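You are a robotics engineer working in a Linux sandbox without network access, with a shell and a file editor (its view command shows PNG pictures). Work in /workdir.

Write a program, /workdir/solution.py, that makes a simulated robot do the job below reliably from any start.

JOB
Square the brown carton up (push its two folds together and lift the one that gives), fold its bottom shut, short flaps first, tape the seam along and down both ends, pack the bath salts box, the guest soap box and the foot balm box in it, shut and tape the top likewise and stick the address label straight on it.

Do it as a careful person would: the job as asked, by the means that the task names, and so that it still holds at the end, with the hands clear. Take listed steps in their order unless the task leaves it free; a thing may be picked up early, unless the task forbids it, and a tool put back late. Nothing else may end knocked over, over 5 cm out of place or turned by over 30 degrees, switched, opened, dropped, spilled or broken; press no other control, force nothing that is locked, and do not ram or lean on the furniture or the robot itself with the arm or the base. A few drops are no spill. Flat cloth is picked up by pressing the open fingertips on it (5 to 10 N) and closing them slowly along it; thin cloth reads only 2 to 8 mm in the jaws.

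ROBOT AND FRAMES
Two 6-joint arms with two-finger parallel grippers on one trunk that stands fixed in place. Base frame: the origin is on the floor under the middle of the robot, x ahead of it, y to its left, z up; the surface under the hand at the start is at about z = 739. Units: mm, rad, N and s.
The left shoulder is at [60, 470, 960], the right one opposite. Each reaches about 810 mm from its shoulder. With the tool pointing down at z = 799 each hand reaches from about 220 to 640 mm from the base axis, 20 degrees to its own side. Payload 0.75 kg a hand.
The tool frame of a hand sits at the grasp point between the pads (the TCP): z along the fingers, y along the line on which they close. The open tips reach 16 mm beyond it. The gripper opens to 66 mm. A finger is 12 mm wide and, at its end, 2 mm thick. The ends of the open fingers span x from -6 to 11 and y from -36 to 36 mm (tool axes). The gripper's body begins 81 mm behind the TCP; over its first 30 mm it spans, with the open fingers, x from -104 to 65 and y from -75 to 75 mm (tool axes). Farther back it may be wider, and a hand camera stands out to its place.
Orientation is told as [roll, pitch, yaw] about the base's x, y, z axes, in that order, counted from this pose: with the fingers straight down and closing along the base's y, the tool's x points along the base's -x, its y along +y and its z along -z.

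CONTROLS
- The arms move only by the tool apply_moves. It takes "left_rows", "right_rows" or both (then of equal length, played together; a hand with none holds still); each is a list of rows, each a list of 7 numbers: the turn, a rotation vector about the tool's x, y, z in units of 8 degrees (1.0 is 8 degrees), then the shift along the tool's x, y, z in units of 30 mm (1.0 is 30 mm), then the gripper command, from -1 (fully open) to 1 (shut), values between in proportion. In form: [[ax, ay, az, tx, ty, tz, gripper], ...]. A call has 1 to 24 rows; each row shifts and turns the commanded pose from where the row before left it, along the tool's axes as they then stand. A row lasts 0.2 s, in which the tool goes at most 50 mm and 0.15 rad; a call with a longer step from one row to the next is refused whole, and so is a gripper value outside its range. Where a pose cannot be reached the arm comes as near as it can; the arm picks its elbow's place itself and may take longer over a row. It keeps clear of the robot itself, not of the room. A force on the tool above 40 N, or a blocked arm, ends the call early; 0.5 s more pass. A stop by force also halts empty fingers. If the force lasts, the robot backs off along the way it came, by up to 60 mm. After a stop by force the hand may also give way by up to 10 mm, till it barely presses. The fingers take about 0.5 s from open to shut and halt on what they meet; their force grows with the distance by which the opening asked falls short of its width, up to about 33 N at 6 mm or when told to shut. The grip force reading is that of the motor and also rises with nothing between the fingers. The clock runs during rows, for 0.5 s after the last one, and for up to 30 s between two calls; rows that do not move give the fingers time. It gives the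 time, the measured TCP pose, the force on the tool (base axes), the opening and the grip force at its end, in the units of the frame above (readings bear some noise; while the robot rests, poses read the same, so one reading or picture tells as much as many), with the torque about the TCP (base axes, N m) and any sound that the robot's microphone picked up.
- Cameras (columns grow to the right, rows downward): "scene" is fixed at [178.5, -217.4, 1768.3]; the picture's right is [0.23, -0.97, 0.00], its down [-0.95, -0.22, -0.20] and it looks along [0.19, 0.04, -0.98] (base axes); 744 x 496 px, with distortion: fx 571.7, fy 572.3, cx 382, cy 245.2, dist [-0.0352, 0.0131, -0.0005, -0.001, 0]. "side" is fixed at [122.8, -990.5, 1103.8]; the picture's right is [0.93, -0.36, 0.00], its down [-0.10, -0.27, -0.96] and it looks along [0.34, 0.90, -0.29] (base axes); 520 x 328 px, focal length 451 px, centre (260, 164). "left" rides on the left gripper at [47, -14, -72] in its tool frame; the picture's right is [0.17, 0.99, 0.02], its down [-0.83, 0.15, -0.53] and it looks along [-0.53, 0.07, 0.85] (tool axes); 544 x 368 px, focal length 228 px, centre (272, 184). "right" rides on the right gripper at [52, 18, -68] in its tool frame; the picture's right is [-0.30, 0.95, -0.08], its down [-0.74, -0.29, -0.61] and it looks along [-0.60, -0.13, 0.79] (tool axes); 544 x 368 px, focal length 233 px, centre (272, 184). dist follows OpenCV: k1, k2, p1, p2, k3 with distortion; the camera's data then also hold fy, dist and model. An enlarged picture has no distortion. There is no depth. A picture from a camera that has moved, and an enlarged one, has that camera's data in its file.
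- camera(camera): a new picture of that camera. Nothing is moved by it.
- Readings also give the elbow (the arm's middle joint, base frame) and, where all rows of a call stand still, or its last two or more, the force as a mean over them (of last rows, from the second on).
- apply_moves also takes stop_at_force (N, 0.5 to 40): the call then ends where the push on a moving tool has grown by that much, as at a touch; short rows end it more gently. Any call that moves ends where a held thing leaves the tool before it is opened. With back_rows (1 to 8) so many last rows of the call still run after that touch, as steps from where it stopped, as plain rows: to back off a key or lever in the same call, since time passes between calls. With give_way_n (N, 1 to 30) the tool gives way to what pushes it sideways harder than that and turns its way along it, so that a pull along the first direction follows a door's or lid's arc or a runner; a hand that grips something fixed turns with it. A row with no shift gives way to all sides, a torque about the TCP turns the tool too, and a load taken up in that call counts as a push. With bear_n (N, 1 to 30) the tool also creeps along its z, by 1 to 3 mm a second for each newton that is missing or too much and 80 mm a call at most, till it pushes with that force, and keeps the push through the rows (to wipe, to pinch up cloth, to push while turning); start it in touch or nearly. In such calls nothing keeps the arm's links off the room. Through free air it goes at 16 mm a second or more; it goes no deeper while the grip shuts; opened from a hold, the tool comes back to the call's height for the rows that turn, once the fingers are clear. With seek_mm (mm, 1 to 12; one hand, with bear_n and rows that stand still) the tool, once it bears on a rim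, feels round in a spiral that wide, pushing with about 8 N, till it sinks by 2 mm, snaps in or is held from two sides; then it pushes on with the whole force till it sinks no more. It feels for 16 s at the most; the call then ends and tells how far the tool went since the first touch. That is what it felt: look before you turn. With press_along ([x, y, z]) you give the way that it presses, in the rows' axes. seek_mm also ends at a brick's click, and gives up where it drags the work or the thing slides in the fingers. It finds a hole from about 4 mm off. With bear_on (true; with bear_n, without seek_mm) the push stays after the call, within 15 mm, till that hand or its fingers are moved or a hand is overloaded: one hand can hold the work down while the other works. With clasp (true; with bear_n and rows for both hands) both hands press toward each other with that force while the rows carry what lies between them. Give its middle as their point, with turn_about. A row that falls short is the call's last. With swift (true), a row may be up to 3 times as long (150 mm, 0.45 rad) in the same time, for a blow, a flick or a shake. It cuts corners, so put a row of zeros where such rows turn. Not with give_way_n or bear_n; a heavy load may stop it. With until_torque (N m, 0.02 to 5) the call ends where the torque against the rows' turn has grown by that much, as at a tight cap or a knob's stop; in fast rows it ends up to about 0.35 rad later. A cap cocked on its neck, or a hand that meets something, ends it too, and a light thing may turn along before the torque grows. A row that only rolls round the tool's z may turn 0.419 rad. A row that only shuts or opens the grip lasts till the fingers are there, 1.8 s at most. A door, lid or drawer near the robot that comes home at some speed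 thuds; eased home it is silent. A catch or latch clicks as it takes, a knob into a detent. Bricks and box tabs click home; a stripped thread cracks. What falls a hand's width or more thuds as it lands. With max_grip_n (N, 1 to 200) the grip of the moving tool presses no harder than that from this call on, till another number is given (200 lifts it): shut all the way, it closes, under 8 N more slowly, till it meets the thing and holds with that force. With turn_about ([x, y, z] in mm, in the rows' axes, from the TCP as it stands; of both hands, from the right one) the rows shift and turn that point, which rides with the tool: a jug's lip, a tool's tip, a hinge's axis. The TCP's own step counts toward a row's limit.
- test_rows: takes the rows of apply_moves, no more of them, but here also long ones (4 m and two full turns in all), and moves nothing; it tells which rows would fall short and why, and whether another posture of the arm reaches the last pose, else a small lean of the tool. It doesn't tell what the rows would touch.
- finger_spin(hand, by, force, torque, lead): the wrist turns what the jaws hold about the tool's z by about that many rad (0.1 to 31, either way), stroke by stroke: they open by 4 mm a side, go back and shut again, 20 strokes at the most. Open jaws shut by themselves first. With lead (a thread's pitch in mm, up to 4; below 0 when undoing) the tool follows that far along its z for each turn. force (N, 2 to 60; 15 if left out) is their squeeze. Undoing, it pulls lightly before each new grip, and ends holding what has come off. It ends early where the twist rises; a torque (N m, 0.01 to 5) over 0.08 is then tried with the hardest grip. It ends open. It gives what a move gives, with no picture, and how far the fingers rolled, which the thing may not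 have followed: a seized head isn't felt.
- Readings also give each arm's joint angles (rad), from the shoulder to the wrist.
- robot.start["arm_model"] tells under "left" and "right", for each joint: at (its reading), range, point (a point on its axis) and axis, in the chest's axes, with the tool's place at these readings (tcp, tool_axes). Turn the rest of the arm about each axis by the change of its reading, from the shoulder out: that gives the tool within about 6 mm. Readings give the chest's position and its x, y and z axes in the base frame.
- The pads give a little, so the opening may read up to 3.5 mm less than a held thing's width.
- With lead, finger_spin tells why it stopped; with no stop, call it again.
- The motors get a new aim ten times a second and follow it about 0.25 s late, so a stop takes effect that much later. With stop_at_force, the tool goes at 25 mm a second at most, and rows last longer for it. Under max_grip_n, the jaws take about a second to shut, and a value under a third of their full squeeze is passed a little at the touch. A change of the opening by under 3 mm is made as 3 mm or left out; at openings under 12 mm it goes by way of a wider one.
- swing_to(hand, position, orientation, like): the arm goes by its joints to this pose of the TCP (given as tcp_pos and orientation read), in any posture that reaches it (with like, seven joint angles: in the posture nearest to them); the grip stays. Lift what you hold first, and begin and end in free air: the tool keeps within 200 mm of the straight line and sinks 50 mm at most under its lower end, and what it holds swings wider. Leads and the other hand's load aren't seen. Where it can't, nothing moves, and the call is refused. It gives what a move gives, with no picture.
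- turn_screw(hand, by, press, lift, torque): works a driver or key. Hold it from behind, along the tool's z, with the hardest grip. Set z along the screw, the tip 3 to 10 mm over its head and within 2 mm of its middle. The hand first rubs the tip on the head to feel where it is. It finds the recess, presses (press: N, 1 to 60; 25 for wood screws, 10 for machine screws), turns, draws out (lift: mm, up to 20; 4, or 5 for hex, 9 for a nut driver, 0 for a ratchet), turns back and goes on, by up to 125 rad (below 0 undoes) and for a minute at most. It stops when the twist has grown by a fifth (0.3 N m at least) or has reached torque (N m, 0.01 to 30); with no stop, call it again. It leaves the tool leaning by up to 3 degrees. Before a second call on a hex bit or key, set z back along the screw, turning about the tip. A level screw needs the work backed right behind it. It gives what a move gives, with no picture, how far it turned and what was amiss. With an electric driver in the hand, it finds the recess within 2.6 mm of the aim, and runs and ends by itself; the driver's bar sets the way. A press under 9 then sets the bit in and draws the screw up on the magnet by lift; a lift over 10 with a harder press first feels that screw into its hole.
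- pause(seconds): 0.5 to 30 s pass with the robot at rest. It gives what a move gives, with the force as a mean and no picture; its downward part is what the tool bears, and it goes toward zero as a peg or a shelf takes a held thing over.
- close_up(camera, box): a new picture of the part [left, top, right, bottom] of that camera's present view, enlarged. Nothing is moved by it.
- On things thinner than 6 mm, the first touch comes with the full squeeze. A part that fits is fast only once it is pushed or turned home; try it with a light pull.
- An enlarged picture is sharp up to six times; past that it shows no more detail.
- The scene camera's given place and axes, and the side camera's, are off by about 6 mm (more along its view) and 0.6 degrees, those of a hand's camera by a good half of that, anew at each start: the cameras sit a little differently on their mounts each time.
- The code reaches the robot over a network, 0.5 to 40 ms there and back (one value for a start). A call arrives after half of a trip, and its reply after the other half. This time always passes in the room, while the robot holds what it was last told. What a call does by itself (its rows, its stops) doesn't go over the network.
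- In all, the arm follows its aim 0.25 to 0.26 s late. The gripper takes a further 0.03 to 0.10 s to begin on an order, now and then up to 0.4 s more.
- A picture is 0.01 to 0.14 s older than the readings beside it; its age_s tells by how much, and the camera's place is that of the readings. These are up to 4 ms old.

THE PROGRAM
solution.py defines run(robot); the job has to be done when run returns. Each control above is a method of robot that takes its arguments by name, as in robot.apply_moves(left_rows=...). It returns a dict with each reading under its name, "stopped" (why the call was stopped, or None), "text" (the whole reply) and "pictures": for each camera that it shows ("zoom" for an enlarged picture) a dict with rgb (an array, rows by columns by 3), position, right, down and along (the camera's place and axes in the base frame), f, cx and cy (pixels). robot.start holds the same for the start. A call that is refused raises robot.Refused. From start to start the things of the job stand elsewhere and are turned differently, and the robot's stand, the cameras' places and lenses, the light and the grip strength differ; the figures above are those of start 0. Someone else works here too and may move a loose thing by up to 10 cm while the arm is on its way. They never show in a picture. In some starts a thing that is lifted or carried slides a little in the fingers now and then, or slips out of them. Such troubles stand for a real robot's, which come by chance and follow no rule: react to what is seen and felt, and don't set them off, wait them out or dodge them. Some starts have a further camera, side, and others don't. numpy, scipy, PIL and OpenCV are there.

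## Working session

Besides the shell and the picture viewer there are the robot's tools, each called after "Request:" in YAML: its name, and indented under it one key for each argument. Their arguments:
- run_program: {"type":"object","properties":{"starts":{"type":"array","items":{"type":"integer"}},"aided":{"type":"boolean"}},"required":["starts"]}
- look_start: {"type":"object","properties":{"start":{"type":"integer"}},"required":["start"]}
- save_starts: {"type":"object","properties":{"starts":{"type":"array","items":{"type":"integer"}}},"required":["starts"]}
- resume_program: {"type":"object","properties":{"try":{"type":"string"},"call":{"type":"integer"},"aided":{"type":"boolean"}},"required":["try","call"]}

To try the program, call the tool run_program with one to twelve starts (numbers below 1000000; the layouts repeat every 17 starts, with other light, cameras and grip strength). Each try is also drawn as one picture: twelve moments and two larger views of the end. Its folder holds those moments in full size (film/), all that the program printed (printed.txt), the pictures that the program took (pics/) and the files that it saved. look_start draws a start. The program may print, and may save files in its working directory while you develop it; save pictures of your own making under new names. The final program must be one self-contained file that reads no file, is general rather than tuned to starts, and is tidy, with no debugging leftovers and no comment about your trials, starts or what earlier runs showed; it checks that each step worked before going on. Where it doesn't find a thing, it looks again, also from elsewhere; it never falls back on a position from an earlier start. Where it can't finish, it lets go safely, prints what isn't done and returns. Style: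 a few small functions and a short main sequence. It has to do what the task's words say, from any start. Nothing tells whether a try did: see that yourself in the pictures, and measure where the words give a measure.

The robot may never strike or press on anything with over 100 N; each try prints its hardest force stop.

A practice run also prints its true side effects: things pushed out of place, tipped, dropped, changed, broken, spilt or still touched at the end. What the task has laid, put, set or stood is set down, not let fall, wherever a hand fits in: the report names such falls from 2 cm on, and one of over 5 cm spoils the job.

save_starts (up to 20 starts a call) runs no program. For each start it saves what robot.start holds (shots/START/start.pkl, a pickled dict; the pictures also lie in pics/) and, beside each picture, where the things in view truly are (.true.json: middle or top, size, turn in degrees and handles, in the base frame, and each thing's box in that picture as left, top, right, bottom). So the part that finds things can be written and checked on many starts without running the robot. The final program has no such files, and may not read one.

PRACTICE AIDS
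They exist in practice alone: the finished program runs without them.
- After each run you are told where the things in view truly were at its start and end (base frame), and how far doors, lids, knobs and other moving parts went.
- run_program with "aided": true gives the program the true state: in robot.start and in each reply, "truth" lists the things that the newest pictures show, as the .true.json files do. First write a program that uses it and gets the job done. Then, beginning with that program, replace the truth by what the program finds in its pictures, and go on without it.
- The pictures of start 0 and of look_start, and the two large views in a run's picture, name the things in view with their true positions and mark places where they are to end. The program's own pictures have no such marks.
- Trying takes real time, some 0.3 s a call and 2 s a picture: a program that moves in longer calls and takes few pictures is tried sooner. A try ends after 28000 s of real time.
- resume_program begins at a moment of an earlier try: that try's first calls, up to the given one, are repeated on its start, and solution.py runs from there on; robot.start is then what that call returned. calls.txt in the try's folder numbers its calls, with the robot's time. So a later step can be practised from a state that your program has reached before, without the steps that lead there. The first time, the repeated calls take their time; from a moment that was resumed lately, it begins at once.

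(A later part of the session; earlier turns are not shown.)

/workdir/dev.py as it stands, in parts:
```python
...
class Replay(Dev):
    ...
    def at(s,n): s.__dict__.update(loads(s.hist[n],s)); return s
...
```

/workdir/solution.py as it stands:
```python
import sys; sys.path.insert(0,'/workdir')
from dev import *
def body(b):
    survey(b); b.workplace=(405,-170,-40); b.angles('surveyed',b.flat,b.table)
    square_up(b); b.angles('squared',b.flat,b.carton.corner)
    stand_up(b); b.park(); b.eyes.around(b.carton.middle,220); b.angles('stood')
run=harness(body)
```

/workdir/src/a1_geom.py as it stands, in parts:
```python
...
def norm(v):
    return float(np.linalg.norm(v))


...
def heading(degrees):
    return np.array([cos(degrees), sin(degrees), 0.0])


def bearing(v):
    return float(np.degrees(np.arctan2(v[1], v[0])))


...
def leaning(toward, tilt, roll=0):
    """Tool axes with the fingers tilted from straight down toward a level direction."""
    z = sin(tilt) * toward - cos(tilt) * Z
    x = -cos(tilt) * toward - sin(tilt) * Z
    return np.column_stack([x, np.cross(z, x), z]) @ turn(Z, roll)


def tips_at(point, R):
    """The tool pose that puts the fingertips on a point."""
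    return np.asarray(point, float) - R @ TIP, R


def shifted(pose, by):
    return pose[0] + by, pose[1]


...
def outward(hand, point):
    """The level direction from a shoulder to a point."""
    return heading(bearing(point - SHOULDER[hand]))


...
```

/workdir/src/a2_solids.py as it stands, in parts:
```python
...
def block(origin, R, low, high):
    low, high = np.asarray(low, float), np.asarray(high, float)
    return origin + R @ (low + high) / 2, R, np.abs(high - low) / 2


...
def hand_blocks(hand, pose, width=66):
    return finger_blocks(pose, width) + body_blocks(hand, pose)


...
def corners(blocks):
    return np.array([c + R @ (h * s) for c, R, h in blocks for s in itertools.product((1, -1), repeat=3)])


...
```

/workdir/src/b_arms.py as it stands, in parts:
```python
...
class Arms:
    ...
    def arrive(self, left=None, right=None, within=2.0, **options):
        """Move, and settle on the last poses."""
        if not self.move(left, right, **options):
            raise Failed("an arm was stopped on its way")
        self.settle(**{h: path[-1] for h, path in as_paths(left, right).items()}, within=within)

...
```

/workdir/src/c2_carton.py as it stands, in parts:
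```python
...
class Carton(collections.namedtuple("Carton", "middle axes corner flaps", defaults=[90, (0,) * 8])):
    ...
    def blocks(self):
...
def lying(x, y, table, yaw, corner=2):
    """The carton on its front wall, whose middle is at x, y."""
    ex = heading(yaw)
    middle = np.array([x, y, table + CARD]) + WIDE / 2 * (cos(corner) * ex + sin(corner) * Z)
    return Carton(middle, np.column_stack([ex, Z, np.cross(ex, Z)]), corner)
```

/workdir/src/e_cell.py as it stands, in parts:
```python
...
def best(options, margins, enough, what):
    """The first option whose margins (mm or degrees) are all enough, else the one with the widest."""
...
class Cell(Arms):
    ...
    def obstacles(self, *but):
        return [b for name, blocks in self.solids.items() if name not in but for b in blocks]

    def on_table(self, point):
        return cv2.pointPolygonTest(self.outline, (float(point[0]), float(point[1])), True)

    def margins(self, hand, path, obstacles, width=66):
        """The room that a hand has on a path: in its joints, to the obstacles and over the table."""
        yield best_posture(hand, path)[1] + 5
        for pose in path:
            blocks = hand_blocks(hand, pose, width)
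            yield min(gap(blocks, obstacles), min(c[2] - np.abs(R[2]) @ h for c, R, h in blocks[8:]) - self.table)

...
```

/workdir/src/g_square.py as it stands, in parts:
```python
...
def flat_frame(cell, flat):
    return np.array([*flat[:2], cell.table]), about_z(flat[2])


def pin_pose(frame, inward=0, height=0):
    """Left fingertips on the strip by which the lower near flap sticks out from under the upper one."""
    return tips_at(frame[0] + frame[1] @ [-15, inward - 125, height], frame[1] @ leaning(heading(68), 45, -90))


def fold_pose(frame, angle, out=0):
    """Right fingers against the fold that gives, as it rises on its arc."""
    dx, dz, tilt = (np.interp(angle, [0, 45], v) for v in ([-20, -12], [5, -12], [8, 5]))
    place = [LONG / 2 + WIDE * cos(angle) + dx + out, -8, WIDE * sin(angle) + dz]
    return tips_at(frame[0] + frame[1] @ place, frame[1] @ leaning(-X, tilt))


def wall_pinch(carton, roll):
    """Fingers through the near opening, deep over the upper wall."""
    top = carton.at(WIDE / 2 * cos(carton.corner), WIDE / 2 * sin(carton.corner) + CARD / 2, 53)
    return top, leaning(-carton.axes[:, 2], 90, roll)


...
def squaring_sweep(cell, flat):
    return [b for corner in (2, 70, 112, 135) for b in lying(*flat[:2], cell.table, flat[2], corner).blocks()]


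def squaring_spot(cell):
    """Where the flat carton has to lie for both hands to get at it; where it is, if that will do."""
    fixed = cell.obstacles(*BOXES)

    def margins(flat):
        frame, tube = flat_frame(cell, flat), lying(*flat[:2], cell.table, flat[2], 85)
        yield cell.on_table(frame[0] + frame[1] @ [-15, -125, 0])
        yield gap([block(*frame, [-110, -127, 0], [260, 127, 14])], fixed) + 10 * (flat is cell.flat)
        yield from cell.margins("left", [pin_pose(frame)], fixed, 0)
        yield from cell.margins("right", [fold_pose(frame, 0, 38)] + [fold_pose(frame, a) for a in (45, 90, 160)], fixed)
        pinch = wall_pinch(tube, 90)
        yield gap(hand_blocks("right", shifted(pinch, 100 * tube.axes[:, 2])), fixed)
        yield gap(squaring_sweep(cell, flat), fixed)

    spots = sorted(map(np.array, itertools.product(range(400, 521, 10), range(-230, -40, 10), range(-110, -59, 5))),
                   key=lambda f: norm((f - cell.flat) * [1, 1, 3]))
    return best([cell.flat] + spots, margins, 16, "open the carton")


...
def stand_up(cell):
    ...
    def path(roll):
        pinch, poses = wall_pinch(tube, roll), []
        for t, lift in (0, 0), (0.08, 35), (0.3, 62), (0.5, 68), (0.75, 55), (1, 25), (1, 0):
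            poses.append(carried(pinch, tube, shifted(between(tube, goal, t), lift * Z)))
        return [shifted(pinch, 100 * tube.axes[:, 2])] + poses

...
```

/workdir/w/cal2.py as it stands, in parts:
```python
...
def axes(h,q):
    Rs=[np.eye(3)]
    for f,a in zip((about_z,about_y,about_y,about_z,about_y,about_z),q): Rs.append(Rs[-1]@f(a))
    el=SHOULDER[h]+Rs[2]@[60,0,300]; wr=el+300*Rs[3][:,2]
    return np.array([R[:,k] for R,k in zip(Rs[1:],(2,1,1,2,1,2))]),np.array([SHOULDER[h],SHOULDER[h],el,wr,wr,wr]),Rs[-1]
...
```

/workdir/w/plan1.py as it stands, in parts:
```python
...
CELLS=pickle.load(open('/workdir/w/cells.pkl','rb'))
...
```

View /workdir/w/lay.png

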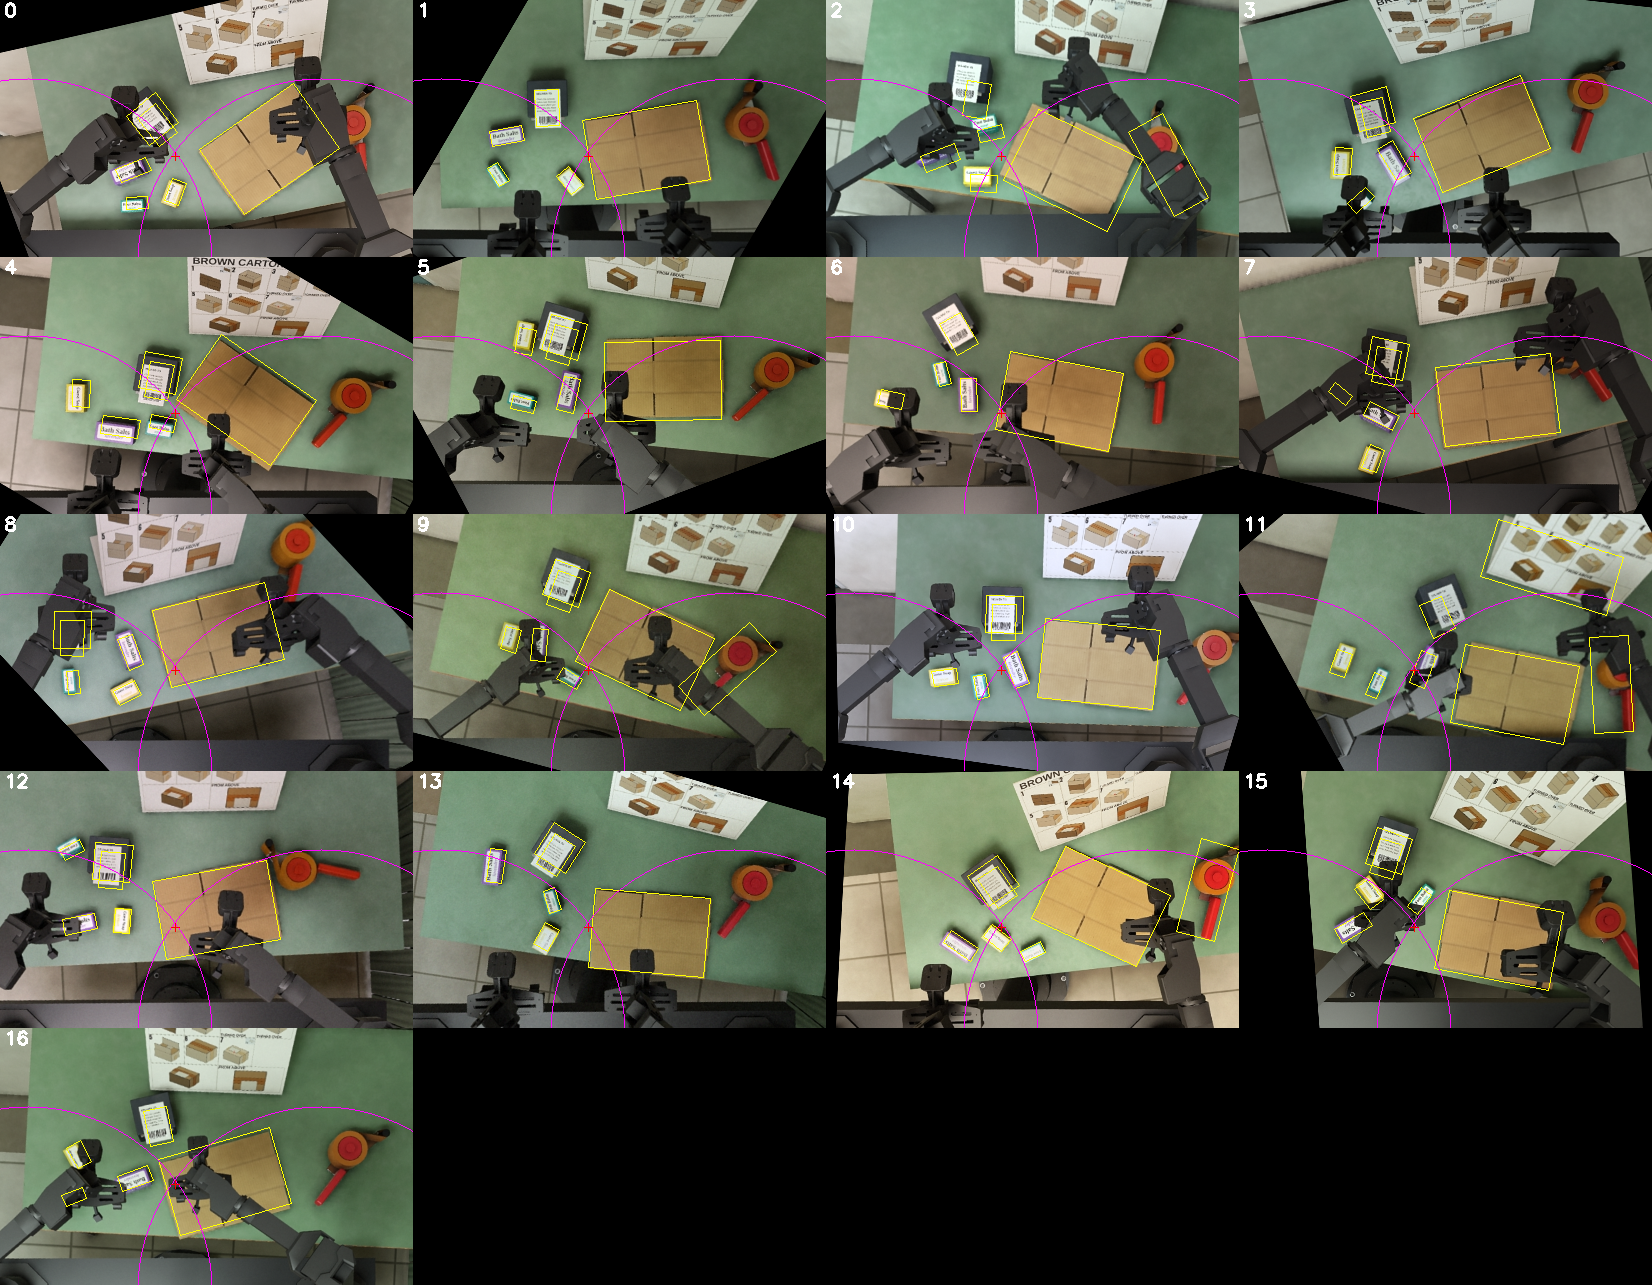

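View /workdir/start0/pics/000_scene.png

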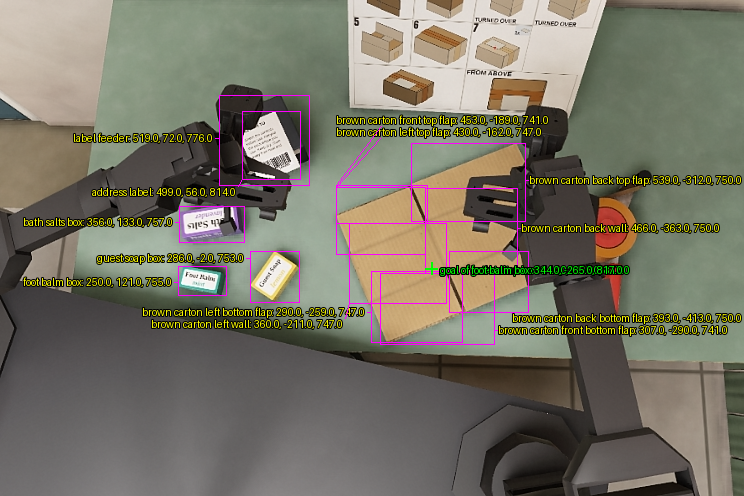

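```bash
cd /workdir && cat > w/plan2.py <<'E'
import sys; sys.path[:0]=['/workdir','/workdir/w']
from plan1 import *
from multiprocessing import Pool
def pin(frame,az,tilt): return tips_at(frame[0] + frame[1] @ [-15, - 125, 0], frame[1] @ leaning(heading(az), tilt, -90))
def job(s):
    cell=CELLS[s]; fixed=cell.obstacles(*BOXES); out=[]
    for gun in(1,0):
      fixed=cell.obstacles(*BOXES,*(['gun']*(1-gun)))
      def margins(o):
        flat=o[:3]
        frame, tube = flat_frame(cell, flat), lying(*flat[:2], cell.table, flat[2], 85)
        yield cell.on_table(frame[0] + frame[1] @ [-15, -125, 0])
        yield gap([block(*frame, [-110, -127, 0], [260, 127, 14])], fixed)+5
        yield gap(squaring_sweep(cell, flat), fixed)
        yield max(min(cell.margins("left", [pin(frame,az,t)], fixed, 0)) for az,t in((68,45),(55,45),(42,50),(42,58)))
        yield from cell.margins("right", [fold_pose(frame, 0, 30)] + [fold_pose(frame, a) for a in (45, 90, 160)], fixed)
        pinch = wall_pinch(tube, 90)
        yield gap(hand_blocks("right", shifted(pinch, 100 * tube.axes[:, 2])), fixed)
      spots = sorted(map(np.array, itertools.product(range(380, 521, 15), range(-260, -40, 15), range(-120, -59, 10))),key=lambda f: norm((f - cell.flat) * [1, 1, 3]))
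      try: g=dev.best(spots,margins,16,'')
      except Failed: g=None
      out.append((g,dev.LAST))
    return s,cell.flat,out
with Pool(8) as p:
    for r in p.map(job,range(17)): print(*r)
E
nproc; time python3 w/plan2.py
```

```text
2
0 [ 380. -240.  -55.] [(array([ 425, -260, -120]), '11@3'), (array([ 440, -230, -110]), '11@3')]
1 [ 407. -114.  -80.] [(array([ 455, -125, -100]), '9@9'), (array([ 470, -140,  -90]), '9@9')]
2 [ 388. -163. -116.] [(array([ 425, -140, -120]), '5@3'), (array([ 440, -170, -110]), '10@9')]
3 [ 444. -147.  -68.] [(array([ 470, -155,  -90]), '13@3'), (array([ 470, -155,  -90]), '13@3')]
4 [ 484.9 -166.8 -125. ] [(array([ 425, -245, -120]), '3@2'), (array([ 440, -215, -110]), '13@3')]
5 [ 502. -165.  -89.] [(array([ 455, -170, -100]), '11@9'), (array([ 500, -170, -100]), '11@9')]
6 [ 452.2 -113.6 -101. ] [(array([ 455, -110, -100]), '13@3'), (array([ 455, -110, -100]), '13@3')]
7 [ 434. -194.  -83.] [(array([ 455, -185, -100]), '8@9'), (array([ 455, -200, -100]), '8@9')]
8 [495. -66. -76.] [(array([470, -65, -80]), '13@3'), (array([485, -80, -80]), '13@3')]
9 [ 496. -114. -115.] [(array([470, -80, -80]), '13@3'), (array([ 455, -155, -110]), '13@3')]
10 [ 427. -240.  -96.] [(array([ 425, -245, -120]), '7@9'), (array([ 425, -245, -120]), '7@9')]
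11 [ 336. -249. -101.] [(None, 'NONE'), (None, 'NONE')]
12 [442. -58. -80.] [(array([ 440,  -50, -100]), '7@9'), (array([470, -65, -90]), '7@9')]
13 [ 388. -121.  -95.] [(array([485, -80, -70]), '8@2'), (array([ 440, -125, -110]), '10@9')]
14 [ 497.8 -252.  -115. ] [(array([ 440, -245, -110]), '8@9'), (array([ 440, -245, -110]), '8@9')]
15 [ 371. -198. -101.] [(array([ 440, -200, -100]), '7@9'), (array([ 440, -200, -100]), '7@9')]
16 [389. -88. -74.] [(array([ 425, -170, -120]), '5@3'), (array([ 440, -185, -110]), '13@3')]
real	0m32.566s
user	1m2.605s
sys	0m1.452s
```

```bash
cd /workdir && cat > w/plan2.py <<'E'
import sys; sys.path[:0]=['/workdir','/workdir/w']
from plan1 import *
from multiprocessing import Pool
def pin(frame,az,tilt): return tips_at(frame[0] + frame[1] @ [-15, - 125, 0], frame[1] @ leaning(heading(az), tilt, -90))
c=CELLS[0]; f=np.array([450,-150,-90])
for az in(90,68,55,42,30): print(az,[round(gap(hand_blocks('left',pin(flat_frame(c,f),az,t),0)[4:12],squaring_sweep(c,f))) for t in(30,45)])
for s in(11,):print(CELLS[s].solids['leaflet'][0],CELLS[s].label[0],CELLS[s].gun[0])
def job(s):
    cell=CELLS[s]; fixed=cell.obstacles(*BOXES); out=[]
    for gun in(1,0):
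      fixed=cell.obstacles(*BOXES,*(['gun']*(1-gun)))
      def margins(o):
        flat=o[:3]
        frame, tube = flat_frame(cell, flat), lying(*flat[:2], cell.table, flat[2], 85)
        yield cell.on_table(frame[0] + frame[1] @ [-15, -125, 0])
        yield gap([block(*frame, [-110, -127, 0], [260, 127, 14])], fixed)+5
        yield gap(squaring_sweep(cell, flat), fixed)
        yield max(min(cell.margins("left", [pin(frame,az,t)], fixed, 0)) for az,t in((68,45),(55,45),(42,45),(55,35),(42,35)))
        yield from cell.margins("right", [fold_pose(frame, 0, 30)] + [fold_pose(frame, a) for a in (45, 90, 160)], fixed)
        pinch = wall_pinch(tube, 90)
        yield gap(hand_blocks("right", shifted(pinch, 20 * tube.axes[:, 2])), fixed)+8
      spots = sorted(map(np.array, itertools.product(range(350, 521, 15), range(-290, -40, 15), range(-120, -59, 10))),key=lambda f: norm((f - cell.flat) * [1, 1, 3]))
      try: g=dev.best(spots,margins,12,'')
      except Failed: g=None
      out.append((g,dev.LAST))
    return s,cell.flat,out
with Pool(2) as p:
    for r in p.map(job,range(17)): print(*r)
E
time python3 w/plan2.py
```

```text
90 [-6, 11]
68 [-13, 2]
55 [-27, -8]
42 [-30, -31]
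30 [-30, -35]
(array([ 738.3, -460.7,  774.2]), array([[ 1. ,  0.3,  0. ],
       [-0.3,  1. ,  0. ],
       [ 0. ,  0. ,  1. ]]), array([ 96.5, 215. ,  44.2])) [570. -74. 806.] [ 354. -632.  759.]
0 [ 380. -240.  -55.] [(array([ 395, -230, -110]), '13@4'), (array([ 395, -230, -110]), '13@4')]
1 [ 407. -114.  -80.] [(array([ 425, -125, -100]), '15@2'), (array([ 425, -140,  -90]), '16@2')]
2 [ 388. -163. -116.] [(array([ 440, -110,  -70]), '10@2'), (array([ 425, -170, -110]), '13@3')]
3 [ 444. -147.  -68.] [(array([ 440, -155,  -90]), '17@3'), (array([ 440, -155,  -90]), '17@3')]
4 [ 484.9 -166.8 -125. ] [(array([ 425, -245, -120]), '3@2'), (array([ 440, -215, -110]), '13@2')]
5 [ 502. -165.  -89.] [(array([ 455, -170, -100]), '13@5'), (array([ 500, -170, -100]), '13@2')]
6 [ 452.2 -113.6 -101. ] [(array([ 455, -110, -100]), '13@0'), (array([ 455, -110, -100]), '13@0')]
7 [ 434. -194.  -83.] [(array([ 440, -200, -100]), '12@3'), (array([ 440, -200, -100]), '12@3')]
8 [495. -66. -76.] [(array([470, -65, -80]), '14@4'), (array([485, -80, -80]), '14@4')]
9 [ 496. -114. -115.] [(array([455, -95, -90]), '13@2'), (array([ 485, -140, -120]), '14@2')]
10 [ 427. -240.  -96.] [(array([ 395, -245, -110]), '10@3'), (array([ 395, -245, -110]), '10@3')]
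11 [ 336. -249. -101.] [(array([ 410, -275, -120]), '-1@2'), (array([ 425, -290, -120]), '2@2')]
12 [442. -58. -80.] [(array([ 455,  -65, -110]), '12@3'), (array([440, -65, -80]), '14@2')]
13 [ 388. -121.  -95.] [(array([ 440, -110,  -80]), '17@5'), (array([ 425, -125, -100]), '15@3')]
14 [ 497.8 -252.  -115. ] [(array([ 395, -230, -110]), '11@2'), (array([ 395, -230, -110]), '11@2')]
15 [ 371. -198. -101.] [(array([ 410, -185, -100]), '15@9'), (array([ 410, -200, -100]), '14@3')]
16 [389. -88. -74.] [(array([ 425, -140,  -80]), '10@3'), (array([ 410, -200, -100]), '15@3')]
real	0m11.258s
user	0m19.663s
sys	0m0.459s
```

```bash
cd /workdir && for r in 026 027 034 035; do echo "#### $r"; cat runs/${r}_start8/solution.py; cut -c1-200 runs/${r}_start8/log.txt | tail -22; done
```

```text
#### 026
import sys
sys.path.insert(0,'/workdir')
from dev import *
def frame(b):
    t=b.truth['brown carton']; ex=heading(t['yaw']); return np.array(t['centre'])-2*Z,ex,np.cross(Z,ex)
def body(b):
    o,ex,ey=frame(b); T=o[2]; b.v['T']=T
    b.shift(-40*ey+60*Z,50*ex+60*Z); b.angles()
    th=b.truth['left wall']['now']; w=cos(th)*ex+sin(th)*Z
    top=o+2*Z+150*w; M=o+2*Z+75*w; C=np.array([400,-130,T+127])
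    best=None
    for s in (1,-1):
        R=np.column_stack([np.cross(s*Z,ey),s*Z,ey]); g=top-53*ey
        def at(c,a,yaw=0):
            Q=turn(Z,yaw)@turn(ex,-a); return c+Q@(g-M),Q@R
        P=[(g-110*ey,R),(g,R),at(M+40*Z-25*ey,10),at(np.r_[((M+C)/2)[:2],T+175],45),at(C+35*Z,90),at(C,90)]
        q,room=best_posture('right',P); b.say(s,q,room)
        if best is None or room>best[0]: best=room,P
    P=best[1]
    b.reach(left=(np.array([330,250,1000.]),leaning(heading(-40),0)),right=P,height=1050); b.settle(right=P[0]); off=b.aim['right'][0]-P[0][0]; b.show('right')
    b.move(right=shifted(P[1],off),speed=100); b.settle(right=P[1]); b.angles(); b.zoom('side',g,250)
    b.jaws(right=0); b.show('right'); b.angles()
    for k in (2,3,4,5):
        b.move(right=P[k],speed=120); b.angles(k); b.show('right')
        if k in(4,): b.zoom('side',C,300)
    b.zoom('scene',C,250)
run=harness(body,('023_start8',31))
[32] bw=114 lw=66 rw=66 | [[497.0, -54.0, 741.0], -71.0, 0]
[32] 1 [ 64.6  34.2 136.7  46.  -83.7  83.5] -5.0
[32] -1 [  64.6   34.2  136.7 -134.    83.7   83.5] 29.8
[36] r tips [ 378.2 -159.2  877. ] e [ 1.7 -3.5 -0.4] F [-0.7, -2.1, 1.1] w 65.9
[38] bw=115 lw=65 rw=65 | [[505.0, -50.0, 741.0], -71.0, 0]
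[40] r tips [ 482.8 -123.5  877.2] e [ 0.9 -1.9  2.4] F [-2.7, -3.6, 3.1] w 3.0
[40] bw=117 lw=63 rw=63 | [[506.0, -49.0, 744.0], -71.0, 2]
[41] 2 bw=114 lw=66 rw=66 | [[479.0, -79.0, 770.0], -70.0, 11]
[41] r tips [ 471.1 -129.   916.8] e [ 1.  -0.9 -6.5] F [3.1, 4.7, -5.8] w 2.7
[42] 3 bw=115 lw=65 rw=65 | [[391.0, -108.0, 847.0], -67.0, 47]
[42] r tips [ 482.3 -130.1  980. ] e [-2.2 -1.8 -8.5] F [-2.3, -2.2, -3.1] w 2.7
[43] 4 bw=114 lw=66 rw=66 | [[314.0, -133.0, 907.0], -65.0, 92]
[43] r tips [ 473.8 -137.9  937.5] e [-0.9 -1.2 -0.5] F [-7.8, -6.7, -4.2] w 2.7
[45] 5 bw=114 lw=66 rw=66 | [[315.0, -130.0, 878.0], -65.0, 91]
[45] r tips [ 475.3 -135.7  908.7] e [0.5 0.9 5.7] F [1.7, 3.2, 5.0] w 2.7
[46] END t 75.3 real 20.1
#### 027
import sys
sys.path.insert(0,'/workdir')
from dev import *
def body(b):
    C,ex,n,up,th=tcarton(b); T=b.v['T']; b.say(C,ex,n,up,th,b.aim['right'][1][:,0])
    ex=heading(bearing(ex)); n=np.cross(Z,ex)
    BL=np.array(b.truth['back wall']['centre'])-110*ex
    def push(t,out=3):
        p=BL-125*(cos(t)*ex+sin(t)*n)+out*(-sin(t)*ex+cos(t)*n)+25*Z
        return tips_at(p,leaning(heading(bearing(ex)+np.interp(t,[66,160],[5,38])),65,0))
    P=[push(th,40)]+[push(t) for t in range(70,171,20)]
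    b.say(best_posture('left',P),[hgap(b,p) for p in P],[(p[0]-200*p[1][:,2]).round() for p in P[-1:]])
    b.reach(left=P,height=1060)
    b.move(left=P[1:4],speed=100); b.angles(110); b.show()
    for k in (4,5,6): b.move(left=P[k],speed=100); b.angles(k); b.show('left')
    b.zoom('scene',C,250)
    b.move(left=P[::-1],speed=120); b.angles('rel')
    b.call('pause',seconds=10); b.move(left=P[0]); b.angles('10s')
    b.zoom('scene',C,250)
run=harness(body,('026_start8',45))
[45] [ 391.8 -129.   874.5] [ 0.4 -0.9 -0. ] [ 0.9  0.4 -0. ] [ 0. -0.  1.] 65.7 [ 0.3 -0.9  0. ]
[45] (array([-63.7,  16.7, 127.3,  -5.5, -29.1,   3.5]), 13.073820980430476) [129, 113, 105, 83, 69, 40, 6] [array([277., -59., 987.])]
[47] 110 bw=72 lw=108 rw=108 | [[356.0, -233.0, 873.0], -65.0, 92]
[47] l tips [ 331.6 -109.9  893.7] e [ 0.4  2.8 -2.2] F [-3.1, 6.2, 2.3] w 0.0
[47] r tips [ 474.9 -135.3  908.5] e [0.1 1.3 5.5] F [1.4, 2.9, 5.1] w 2.7
[48] 4 bw=54 lw=126 rw=126 | [[394.0, -262.0, 871.0], -65.0, 92]
[48] l tips [ 359.5 -140.1  893.3] e [-6.1 -0.9 -2.6] F [-3.6, 6.9, 2.3] w 0.0
[49] 5 bw=45 lw=135 rw=135 | [[424.0, -284.0, 869.0], -65.0, 92]
[49] l tips [ 388.7 -158.7  893. ] e [-18.3  -6.5  -2.9] F [-7.4, 10.7, 1.5] w 0.0
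[50] 6 bw=45 lw=135 rw=135 | [[442.0, -297.0, 868.0], -62.0, 90]
[50] l tips [ 397.5 -177.9  890.6] e [-52.6 -27.3  -5.3] F [-12.6, 11.0, 2.2] w 0.0
[52] rel bw=92 lw=88 rw=88 | [[330.0, -190.0, 871.0], -65.0, 91]
[54] 10s bw=92 lw=88 rw=88 | [[330.0, -190.0, 871.0], -65.0, 91]
[55] END t 99.2 real 30.4
#### 034
import sys
sys.path.insert(0,'/workdir')
from dev import *
def body(b):
    C,ex,n,up,th=tcarton(b); ex=heading(bearing(ex)); n=np.cross(Z,ex); i=-heading(bearing(ex)+th-90)
    def pinch(H,a,r,roll):
        Q=turn(np.cross(Z,i),a); return tips_at(H+r*Q@Z,Q@leaning(i,0,roll))
    H=C+110*ex+46.7*Z; H2=H+[5,50,0]
    Ps=[[pinch(H,0,100,s),pinch(H,0,30,s),pinch(H+12*Z,0,30,s),pinch(H2+12*Z,0,30,s),pinch(H2,0,30,s)]+[pinch(H2,a,30,s) for a in(15,30,45)] for s in(90,-90)]
    P=max(Ps,key=lambda P:best_posture('right',P)[1]); b.say(best_posture('right',P))
    b.reach(left=(np.array([330,200,1050.]),leaning(heading(-45),20)),right=P,right_width=50); b.move(right=P[1]); b.settle(right=P[1]); b.jaws(right=0); b.angles('pinched')
    for p in P[2:]:
        assert b.move(right=p,speed=100); b.angles(b.now['right_moment']); b.show('right')
    b.zoom('side',C,300)
    b.jaws(right=66); b.angles('open'); b.move(right=pinch(H2,40,100,90 if P is Ps[0] else -90)); b.angles('rel')
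    C,ex,n,up,th=tcarton(b); ex=heading(bearing(ex)); n=np.cross(Z,ex); b.say(C,ex,up)
    def fl(s,a,out=3):
        r=np.interp(a,[45,90,120],[55,45,25])
        i=s*ex; p=C-110*i+46.7*Z+r*(cos(a)*Z+sin(a)*i)+out*(sin(a)*Z-cos(a)*i)
        return tips_at(p,leaning(i,np.interp(a,[0,90],[30,5]),180))
    A=list(range(0,121,15))
    L=[fl(1,0,25)]+[fl(1,a) for a in A]; R=[fl(-1,0,25)]+[fl(-1,a) for a in A]
    b.say(best_posture('left',L),best_posture('right',R),[hgap(b,l,r) for l,r in zip(L,R)])
    b.reach(right=R,height=1070,right_width=66); b.reach(L,height=1070,left_width=66); b.settle(L[0],R[0]); b.angles()
    for k in range(2,8):
        assert b.move(L[k],R[k],speed=60); b.angles('cmd',A[k-1]); b.show()
        if k in(7,): b.zoom('scene',C+60*Z,200)
    b.shift(90*Z-30*ex,90*Z+30*ex); b.angles('rel')
    b.zoom('scene',C+60*Z,200)
run=harness(body,('031_start8',59))
[67] r tips [ 465.7 -164.6  944.2] e [ 1.3 -3.8  2.6] F [-6.8, -6.9, -0.5] w 2.4
[68] [0.37, -0.13, 0.03] bw=97 lw=83 rbf=26 rw=83 | [[340.0, -114.0, 868.0], -57.0, 91]
[68] r tips [ 463.  -156.8  942.4] e [ 1.2 -2.6  3.8] F [-7.3, -8.8, 0.6] w 2.7
[69] [0.37, -0.14, 0.07] bbf=-3 bw=97 lw=83 rbf=41 rw=83 | [[341.0, -113.0, 869.0], -57.0, 91]
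[69] r tips [ 461.2 -149.8  939.2] e [ 1.6 -1.4  5.4] F [-7.3, -8.3, 1.8] w 2.7
[71] open bw=98 lw=82 rbf=17 rw=82 | [[336.0, -104.0, 866.0], -55.0, 90]
[72] STOP ['right hand out of reach, approached as far as the arm can: row 2 (row 2: the arm is stretched; short by 16.0 mm and 0.017 rad)']
[72] rel bw=98 lw=82 rbf=17 rw=82 | [[336.0, -104.0, 866.0], -55.0, 90]
[72] [404.5 -68.8 866. ] [ 0.6 -0.8  0. ] [-0.  0.  1.]
[72] (array([-58.6,   9.9,  97.6,   2.4,  42.5, 175.4]), -2.671358650370024) (array([22.6, 35.5, 57.2, 29.3, 93.5, 78.2]), 32.460476128287624) [207, 169, 137, 102, 68, 44, 26, 15, 35, 58]
[73] Traceback (most recent call last):
  File "/workdir/dev.py", line 48, in run
    try: body(b)
         ~~~~^^^
  File "solution.py", line 24, in body
    b.reach(right=R,height=1070,right_width=66); b.reach(L,height=1070,left_width=66); b.settle(L[0],R[0]); b.angles()
                                                 ~~~~~~~^^^^^^^^^^^^^^^^^^^^^^^^^^^^^
  File "/workdir/src/b_arms.py", line 96, in reach
    raise Failed(f"the {hand} hand cannot reach {path[0][0].round()}")
dev.Failed: the left hand cannot reach [323.  49. 982.]

[73] END t 126.1 real 22.3
#### 035
import sys
sys.path.insert(0,'/workdir')
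from dev import *
def body(b):
    C,ex,n,up,th=tcarton(b); ex=heading(bearing(ex)-4); n=np.cross(Z,ex); b.say(C,ex,up)
    def fl(s,a,out=3):
        r=np.interp(a,[45,90,120],[55,45,30])
        i=s*ex; p=C-110*i+46.7*Z+r*(cos(a)*Z+sin(a)*i)+out*(sin(a)*Z-cos(a)*i)
        return tips_at(p,leaning(i,np.interp(a,[0,90],[30,15 if s>0 else 0]),180 if s<0 else -90))
    A=list(range(0,151,15))
    L=[fl(1,0,25)]+[fl(1,a) for a in A]; R=[fl(-1,0,25)]+[fl(-1,a) for a in A]
    b.grip['left']=1.
    b.say(best_posture('left',L),best_posture('right',R),[hgap(b,l,r) for l,r in zip(L,R)])
    b.reach(L,height=1070,left_width=0); b.settle(L[0],R[0]); b.angles()
    for k in range(2,8):
        assert b.move(L[k],R[k],speed=60); b.angles('cmd',A[k-1])
        if k in(7,): b.zoom('scene',C+60*Z,200); b.show()
    b.move(L[3],R[3]); b.angles('rel')
    for k in (7,9,11):
        assert b.move(L[k],R[k],speed=100); b.angles('cmd',A[k-1]); b.show()
    b.zoom('scene',C+60*Z,200)
    b.move(L[3],R[3]); b.angles('rel')
    b.zoom('scene',C+60*Z,200)
run=harness(body,('034_start8',73))
[73] (array([-56.4,  10. ,  97.5,  -2.2,  42.5, -85.8]), 30.538591215920157) (array([22.2, 31.1, 64.9, 29.7, 89. , 79.8]), 36.80073770107331) [212, 174, 142, 108, 74, 48, 29, 17, 33, 52, 60, 71]
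[76] bw=98 lw=82 rbf=17 rw=82 | [[335.0, -105.0, 866.0], -55.0, 90]
[77] cmd 15 bw=97 lbf=5 lw=83 rbf=21 rw=83 | [[352.0, -114.0, 866.0], -50.0, 90]
[78] cmd 30 bbf=-2 bw=98 lbf=18 lw=82 rbf=30 rw=82 | [[351.0, -115.0, 866.0], -50.0, 90]
[79] cmd 45 bbf=-4 bw=98 fbf=-2 lbf=33 lw=82 rbf=40 rw=82 | [[352.0, -114.0, 866.0], -50.0, 90]
[80] cmd 60 bbf=-5 bw=98 fbf=-4 lbf=44 lw=82 rbf=47 rw=82 | [[352.0, -114.0, 866.0], -50.0, 90]
[81] cmd 75 bbf=-8 bw=98 fbf=-7 lbf=55 lw=82 rbf=57 rw=82 | [[353.0, -113.0, 866.0], -50.0, 90]
[82] cmd 90 bbf=-6 bw=94 fbf=-6 lbf=73 lw=86 rbf=73 rw=86 | [[354.0, -113.0, 866.0], -50.0, 90]
[83] l tips [379.9 -13.7 926.4] e [ 9.   0.6 10.5] F [-0.5, 3.8, 6.4] w 0.0
[83] r tips [ 444.  -132.1  928.1] e [ 7.1 -6.6 12.4] F [-1.0, -3.8, 11.7] w 64.5
[84] rel bw=93 lbf=38 lw=87 rbf=42 rw=87 | [[349.0, -115.0, 866.0], -51.0, 90]
[85] cmd 90 bbf=-2 bw=93 fbf=-3 lbf=79 lw=87 rbf=77 rw=87 | [[349.0, -111.0, 866.0], -51.0, 90]
[85] l tips [374.8 -10.7 921.5] e [4.2 3.4 5.7] F [-5.1, 9.8, 4.7] w 0.0
[85] r tips [ 443.  -132.2  924. ] e [ 6.2 -6.7  8.3] F [0.4, -2.9, 9.5] w 64.8
[86] cmd 120 bbf=-2 bw=93 fbf=-4 lbf=115 lw=87 rbf=99 rw=87 | [[348.0, -111.0, 866.0], -51.0, 90]
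[86] l tips [367.6  -0.6 896.4] e [ 5.9 -1.7 -4. ] F [6.8, -10.8, 2.9] w 0.0
[86] r tips [ 441.2 -132.1  908.7] e [-4.5  8.4  8.4] F [1.5, 4.5, 7.9] w 65.1
[87] cmd 150 bbf=-2 bw=92 fbf=-5 lbf=140 lw=88 rbf=109 rw=88 | [[348.0, -112.0, 866.0], -51.0, 90]
[87] l tips [361.5   7.7 884.1] e [ 5.  -1.9 -4.2] F [6.5, -9.9, 2.7] w 0.0
[87] r tips [ 441.5 -133.7  902.8] e [-9.3 15.3 14.6] F [1.5, 7.7, 18.5] w 65.1
[89] rel bbf=-2 bw=93 fbf=-2 ftf=2 lbf=71 lw=87 rbf=56 rw=87 | [[348.0, -117.0, 866.0], -52.0, 90]
[90] END t 142.7 real 22.5
```

```bash
cd /workdir && cat > w/plan2.py <<'E'
import sys; sys.path[:0]=['/workdir','/workdir/w']
from plan1 import *
from multiprocessing import Pool
def pin(frame,az,tilt,roll=-90): return tips_at(frame[0] + frame[1] @ [-15, - 125, 0], frame[1] @ leaning(heading(az), tilt, roll))
c=CELLS[0]; f=np.array([450,-150,-90])
sw=[b for a in range(2,136,8) for b in lying(*f[:2],c.table,f[2],a).blocks()]
for roll in(-90,-70,-110,90,70,110):
  for az in(90,75,60,45,30):
    o=[]
    for t in(35,45,55):
        hb=hand_blocks('left',pin(flat_frame(c,f),az,t,roll),0); K=corners(hb[8:12])
        low=K[K[:,2]<850]
        d=next(d for d in range(0,300,4) if gap([(p+X*(d-153),R,h) for p,R,h in hb[:12]],TRUNK)>0)
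        o.append((round(gap(hb[6:8],sw)),round(gap(hb[8:12],sw)),round(K[:,2].min()-c.table),d))
    print(roll,az,o)
E
time python3 w/plan2.py
```

```text
-90 90 [(12, -8, 33, 128), (22, 11, 13, 156), (26, 31, -8, 212)]
-90 75 [(5, -13, 33, 132), (13, 2, 13, 160), (21, 22, -8, 212)]
-90 60 [(-2, -18, 33, 128), (5, -6, 13, 152), (11, 10, -8, 200)]
-90 45 [(-9, -36, 33, 112), (-4, -27, 13, 136), (1, -18, -8, 176)]
-90 30 [(-16, -42, 33, 104), (-12, -46, 13, 108), (-8, -38, -8, 136)]
-70 90 [(5, -8, 30, 132), (15, 6, 9, 168), (25, 27, -12, 224)]
-70 75 [(0, -12, 30, 132), (9, 4, 9, 168), (18, 25, -12, 224)]
-70 60 [(-3, -32, 30, 120), (3, -18, 9, 156), (11, -1, -12, 204)]
-70 45 [(-6, -41, 30, 112), (-1, -38, 9, 132), (4, -26, -12, 172)]
-70 30 [(-11, -41, 30, 100), (-8, -37, 9, 104), (-7, -36, -12, 132)]
-110 90 [(6, -8, 29, 144), (16, 7, 8, 172), (26, 28, -13, 228)]
-110 75 [(10, -13, 29, 128), (20, 7, 8, 160), (26, 27, -13, 212)]
-110 60 [(2, -18, 29, 128), (8, -3, 8, 140), (14, 10, -13, 188)]
-110 45 [(-7, -21, 29, 120), (-2, -15, 8, 128), (0, -7, -13, 164)]
-110 30 [(-17, -44, 29, 104), (-13, -40, 8, 108), (-9, -31, -13, 132)]
90 90 [(12, -8, 33, 128), (20, 11, 13, 156), (26, 31, -8, 212)]
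90 75 [(5, -12, 33, 136), (14, 3, 13, 160), (22, 23, -8, 216)]
90 60 [(-1, -17, 33, 148), (6, -4, 13, 168), (13, 13, -8, 204)]
90 45 [(-5, -20, 33, 156), (-1, -11, 13, 172), (3, -4, -8, 184)]
90 30 [(-12, -28, 33, 152), (-8, -27, 13, 164), (-6, -19, -8, 172)]
70 90 [(5, -8, 30, 132), (15, 6, 9, 168), (25, 27, -12, 224)]
70 75 [(10, -14, 30, 128), (20, 7, 9, 160), (27, 27, -12, 212)]
70 60 [(2, -18, 30, 128), (9, -3, 9, 140), (15, 12, -12, 188)]
70 45 [(-4, -21, 30, 124), (-1, -15, 9, 144), (3, -4, -12, 168)]
70 30 [(-13, -30, 30, 128), (-9, -24, 9, 144), (-8, -19, -12, 160)]
110 90 [(6, -8, 29, 144), (16, 7, 8, 172), (26, 28, -13, 228)]
110 75 [(1, -9, 29, 164), (11, 7, 8, 176), (20, 27, -13, 224)]
110 60 [(-3, -9, 29, 172), (6, -1, 8, 184), (14, 12, -13, 208)]
110 45 [(-6, -17, 29, 172), (0, -12, 8, 180), (6, -2, -13, 188)]
110 30 [(-8, -33, 29, 156), (-6, -27, 8, 164), (-2, -22, -13, 172)]
real	0m1.058s
user	0m1.195s
sys	0m0.060s
```

```bash
cd /workdir && python3 - <<'E'
s=open('src/g_square.py').read()
s=s.replace('''def pin_pose(frame, inward=0, height=0):
    """Left fingertips on the strip by which the lower near flap sticks out from under the upper one."""
    return tips_at(frame[0] + frame[1] @ [-15, inward - 125, height], frame[1] @ leaning(heading(68), 45, -90))
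''','''def pin_pose(frame, inward=0, height=0):
    """Left fingertips on the strip by which the lower near flap sticks out from under the upper one."""
    toward = np.clip(bearing(frame[1].T @ outward("left", frame[0] - 125 * frame[1][:, 1])), 64, 85)
    return tips_at(frame[0] + frame[1] @ [-25, inward - 125, height], frame[1] @ leaning(heading(toward), 45, toward / 2 - 135))
''')
s=s.replace('''        pinch = wall_pinch(tube, 90)
        yield gap(hand_blocks("right", shifted(pinch, 100 * tube.axes[:, 2])), fixed)
        yield gap(squaring_sweep(cell, flat), fixed)
''','''        yield gap(hand_blocks("right", wall_pinch(tube, 90, 50)), fixed) + 8
''')
s=s.replace('''        yield from cell.margins("left", [pin_pose(frame)], fixed, 0)
''','''        yield from cell.margins("left", [pin_pose(frame)], fixed, 0)
        yield gap(squaring_sweep(cell, flat), fixed)
''')
s=s.replace('''def wall_pinch(carton, roll):
    """Fingers through the near opening, deep over the upper wall."""
    top = carton.at(WIDE / 2 * cos(carton.corner), WIDE / 2 * sin(carton.corner) + CARD / 2, 53)
    return top, leaning(-carton.axes[:, 2], 90, roll)
''','''def wall_pinch(carton, roll, out=0):
    """Fingers through the near opening, deep over the upper wall, or on their way there."""
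    top = carton.at(WIDE / 2 * cos(carton.corner), WIDE / 2 * sin(carton.corner) + CARD / 2, 53 + out)
    return top - 0.08 * out * Z, leaning(-carton.axes[:, 2], 90 - out / 4, roll)
''')
s=s.replace("return [shifted(pinch, 100 * tube.axes[:, 2])] + poses","return [wall_pinch(tube, roll, 100)] + poses")
s=s.replace("right_width=50)\n    cell.arrive(right=way[0])","right_width=66)\n    cell.arrive(right=way[0])")
s=s.replace("range(400, 521, 10), range(-230, -40, 10), range(-110, -59, 5)","range(390, 511, 10), range(-290, -40, 10), range(-130, -59, 5)")
s=s.replace("margins, 16, \"open","margins, 10, \"open").replace("fold_pose(frame, 0, 38)","fold_pose(frame, 0, 34)")
open('src/g_square.py','w').write(s)
E
time python3 w/plan1.py
```

```text
0 [ 380. -240.  -55.] [ 420 -220 -110] 9@3 1.7s gun [ 458. -566.] 3 edge 124
1 [ 407. -114.  -80.] [ 460 -130 -100] 9@3 2.2s gun [ 477. -505.] 19 edge 153
2 [ 388. -163. -116.] [ 430 -150 -110] 9@3 1.5s gun [ 371. -536.] 29 edge 141
3 [ 444. -147.  -68.] [ 460 -150  -85] 9@3 1.9s gun [ 576. -534.] -19 edge 127
4 [ 484.9 -166.8 -125. ] [ 430 -240 -125] 1@1 3.5s gun [ 439. -536.] -44 edge 46
5 [ 502. -165.  -89.] [ 500 -160 -105] 9@3 1.6s gun [ 498. -561.] -47 edge 106
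6 [ 452.2 -113.6 -101. ] [ 440  -50 -125] 9@3 1.0s gun [ 516. -483.] -6 edge 86
7 [ 434. -194.  -83.] [ 450 -190 -100] 9@3 1.7s gun [ 568. -510.] 35 edge 142
8 [495. -66. -76.] [ 450  -60 -130] 9@5 1.2s gun [ 737. -369.] -11 edge 60
9 [ 496. -114. -115.] [460 -90 -85] 9@3 3.8s gun [ 404. -446.] -48 edge 156
10 [ 427. -240.  -96.] [ 430 -250 -115] 9@3 1.3s gun [ 428. -641.] -37 edge 169
11 [ 336. -249. -101.] [ 430 -290 -115] -1@1 1.8s gun [ 354. -632.] 3 edge 107
12 [442. -58. -80.] [ 450  -60 -105] 9@3 1.1s gun [ 572. -415.] 79 edge 110
13 [ 388. -121.  -95.] [ 420  -90 -115] 9@3 1.9s gun [ 508. -493.] -38 edge 133
14 [ 497.8 -252.  -115. ] [ 430 -250 -115] 9@3 1.7s gun [ 518. -662.] -15 edge 145
15 [ 371. -198. -101.] [ 430 -200 -110] 9@3 2.1s gun [ 394. -602.] 32 edge 168
16 [389. -88. -74.] [ 410 -160 -115] 7@6 3.2s gun [ 466. -524.] -37 edge 158
real	0m33.622s
user	0m32.992s
sys	0m0.731s
```

```bash
cd /workdir && python3 - <<'E'
s=open('src/g_square.py').read()
s=s.replace('''        yield gap(hand_blocks("right", wall_pinch(tube, 90, 50)), fixed) + 8
''','''        yield gap(hand_blocks("right", wall_pinch(tube, 90, 50)), fixed) + 8
        yield gap([block(*flat_frame(cell, f), [-110, -127, 0], [260, 127, 14]) for f in np.linspace(cell.flat, flat, 5)[1:]], fixed) + 12
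''')
open('src/g_square.py','w').write(s)
s=open('src/e_cell.py').read()
s=s.replace("for c, R, h in blocks[8:]) - self.table)","for c, R, h in blocks[8:]) - self.table + 5)")
open('src/e_cell.py','w').write(s)
E
python3 w/plan1.py | cut -c1-60; cat last.sh all.sh
```

```text
0 [ 380. -240.  -55.] [ 430 -210 -110] 11@1 1.2s gun [ 458. 
1 [ 407. -114.  -80.] [ 460 -130 -100] 14@3 1.2s gun [ 477. 
2 [ 388. -163. -116.] [ 430 -150 -110] 9@4 2.3s gun [ 371. -
3 [ 444. -147.  -68.] [ 460 -150  -90] 12@2 0.5s gun [ 576. 
4 [ 484.9 -166.8 -125. ] [ 430 -240 -125] 1@1 3.8s gun [ 439
5 [ 502. -165.  -89.] [ 500 -160 -105] 12@6 0.6s gun [ 498. 
6 [ 452.2 -113.6 -101. ] [ 452.2 -113.6 -101. ] 11@0 0.0s gu
7 [ 434. -194.  -83.] [ 430 -150 -110] 10@11 3.4s gun [ 568.
8 [495. -66. -76.] [480 -60 -70] 11@6 0.4s gun [ 737. -369.]
9 [ 496. -114. -115.] [460 -90 -85] 11@3 2.9s gun [ 404. -44
10 [ 427. -240.  -96.] [ 420 -250 -115] 11@5 0.4s gun [ 428.
11 [ 336. -249. -101.] [ 430 -290 -115] -1@1 1.7s gun [ 354.
12 [442. -58. -80.] [ 450  -50 -105] 10@5 0.3s gun [ 572. -4
13 [ 388. -121.  -95.] [ 420  -90 -115] 9@5 2.3s gun [ 508. 
14 [ 497.8 -252.  -115. ] [ 430 -250 -115] 11@2 0.7s gun [ 5
15 [ 371. -198. -101.] [ 430 -200 -110] 12@3 0.5s gun [ 394.
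16 [389. -88. -74.] [ 410 -160 -115] 7@6 3.1s gun [ 466. -52
#!/bin/bash
# usage: last.sh [cols width]   (TAIL=lines N=pictures)
cd /workdir; python3 -c "from PIL import Image; Image.new('RGB',(8,8)).save('w/a.png')"; d=$(ls -d runs/* | tail -1); echo $d; cat $d/log.txt | cut -c1-220 | tail -${TAIL:-60}; f=$(ls $d/z*.jpg 2>/dev/null | tail -${N:-12}); [ -n "$f" ] && python3 mont.py w/a.png ${1:-3} ${2:-450} $f
#!/bin/bash
# logs of the last run number (TAIL lines each)
cd /workdir; r=${1:-$(ls runs | tail -1 | cut -c1-3)}; for d in $(ls -dv runs/${r}_*); do echo "## $d"; grep -E "${G:-.}" $d/log.txt | cut -c1-${W:-200} | tail -${TAIL:-8}; done
```

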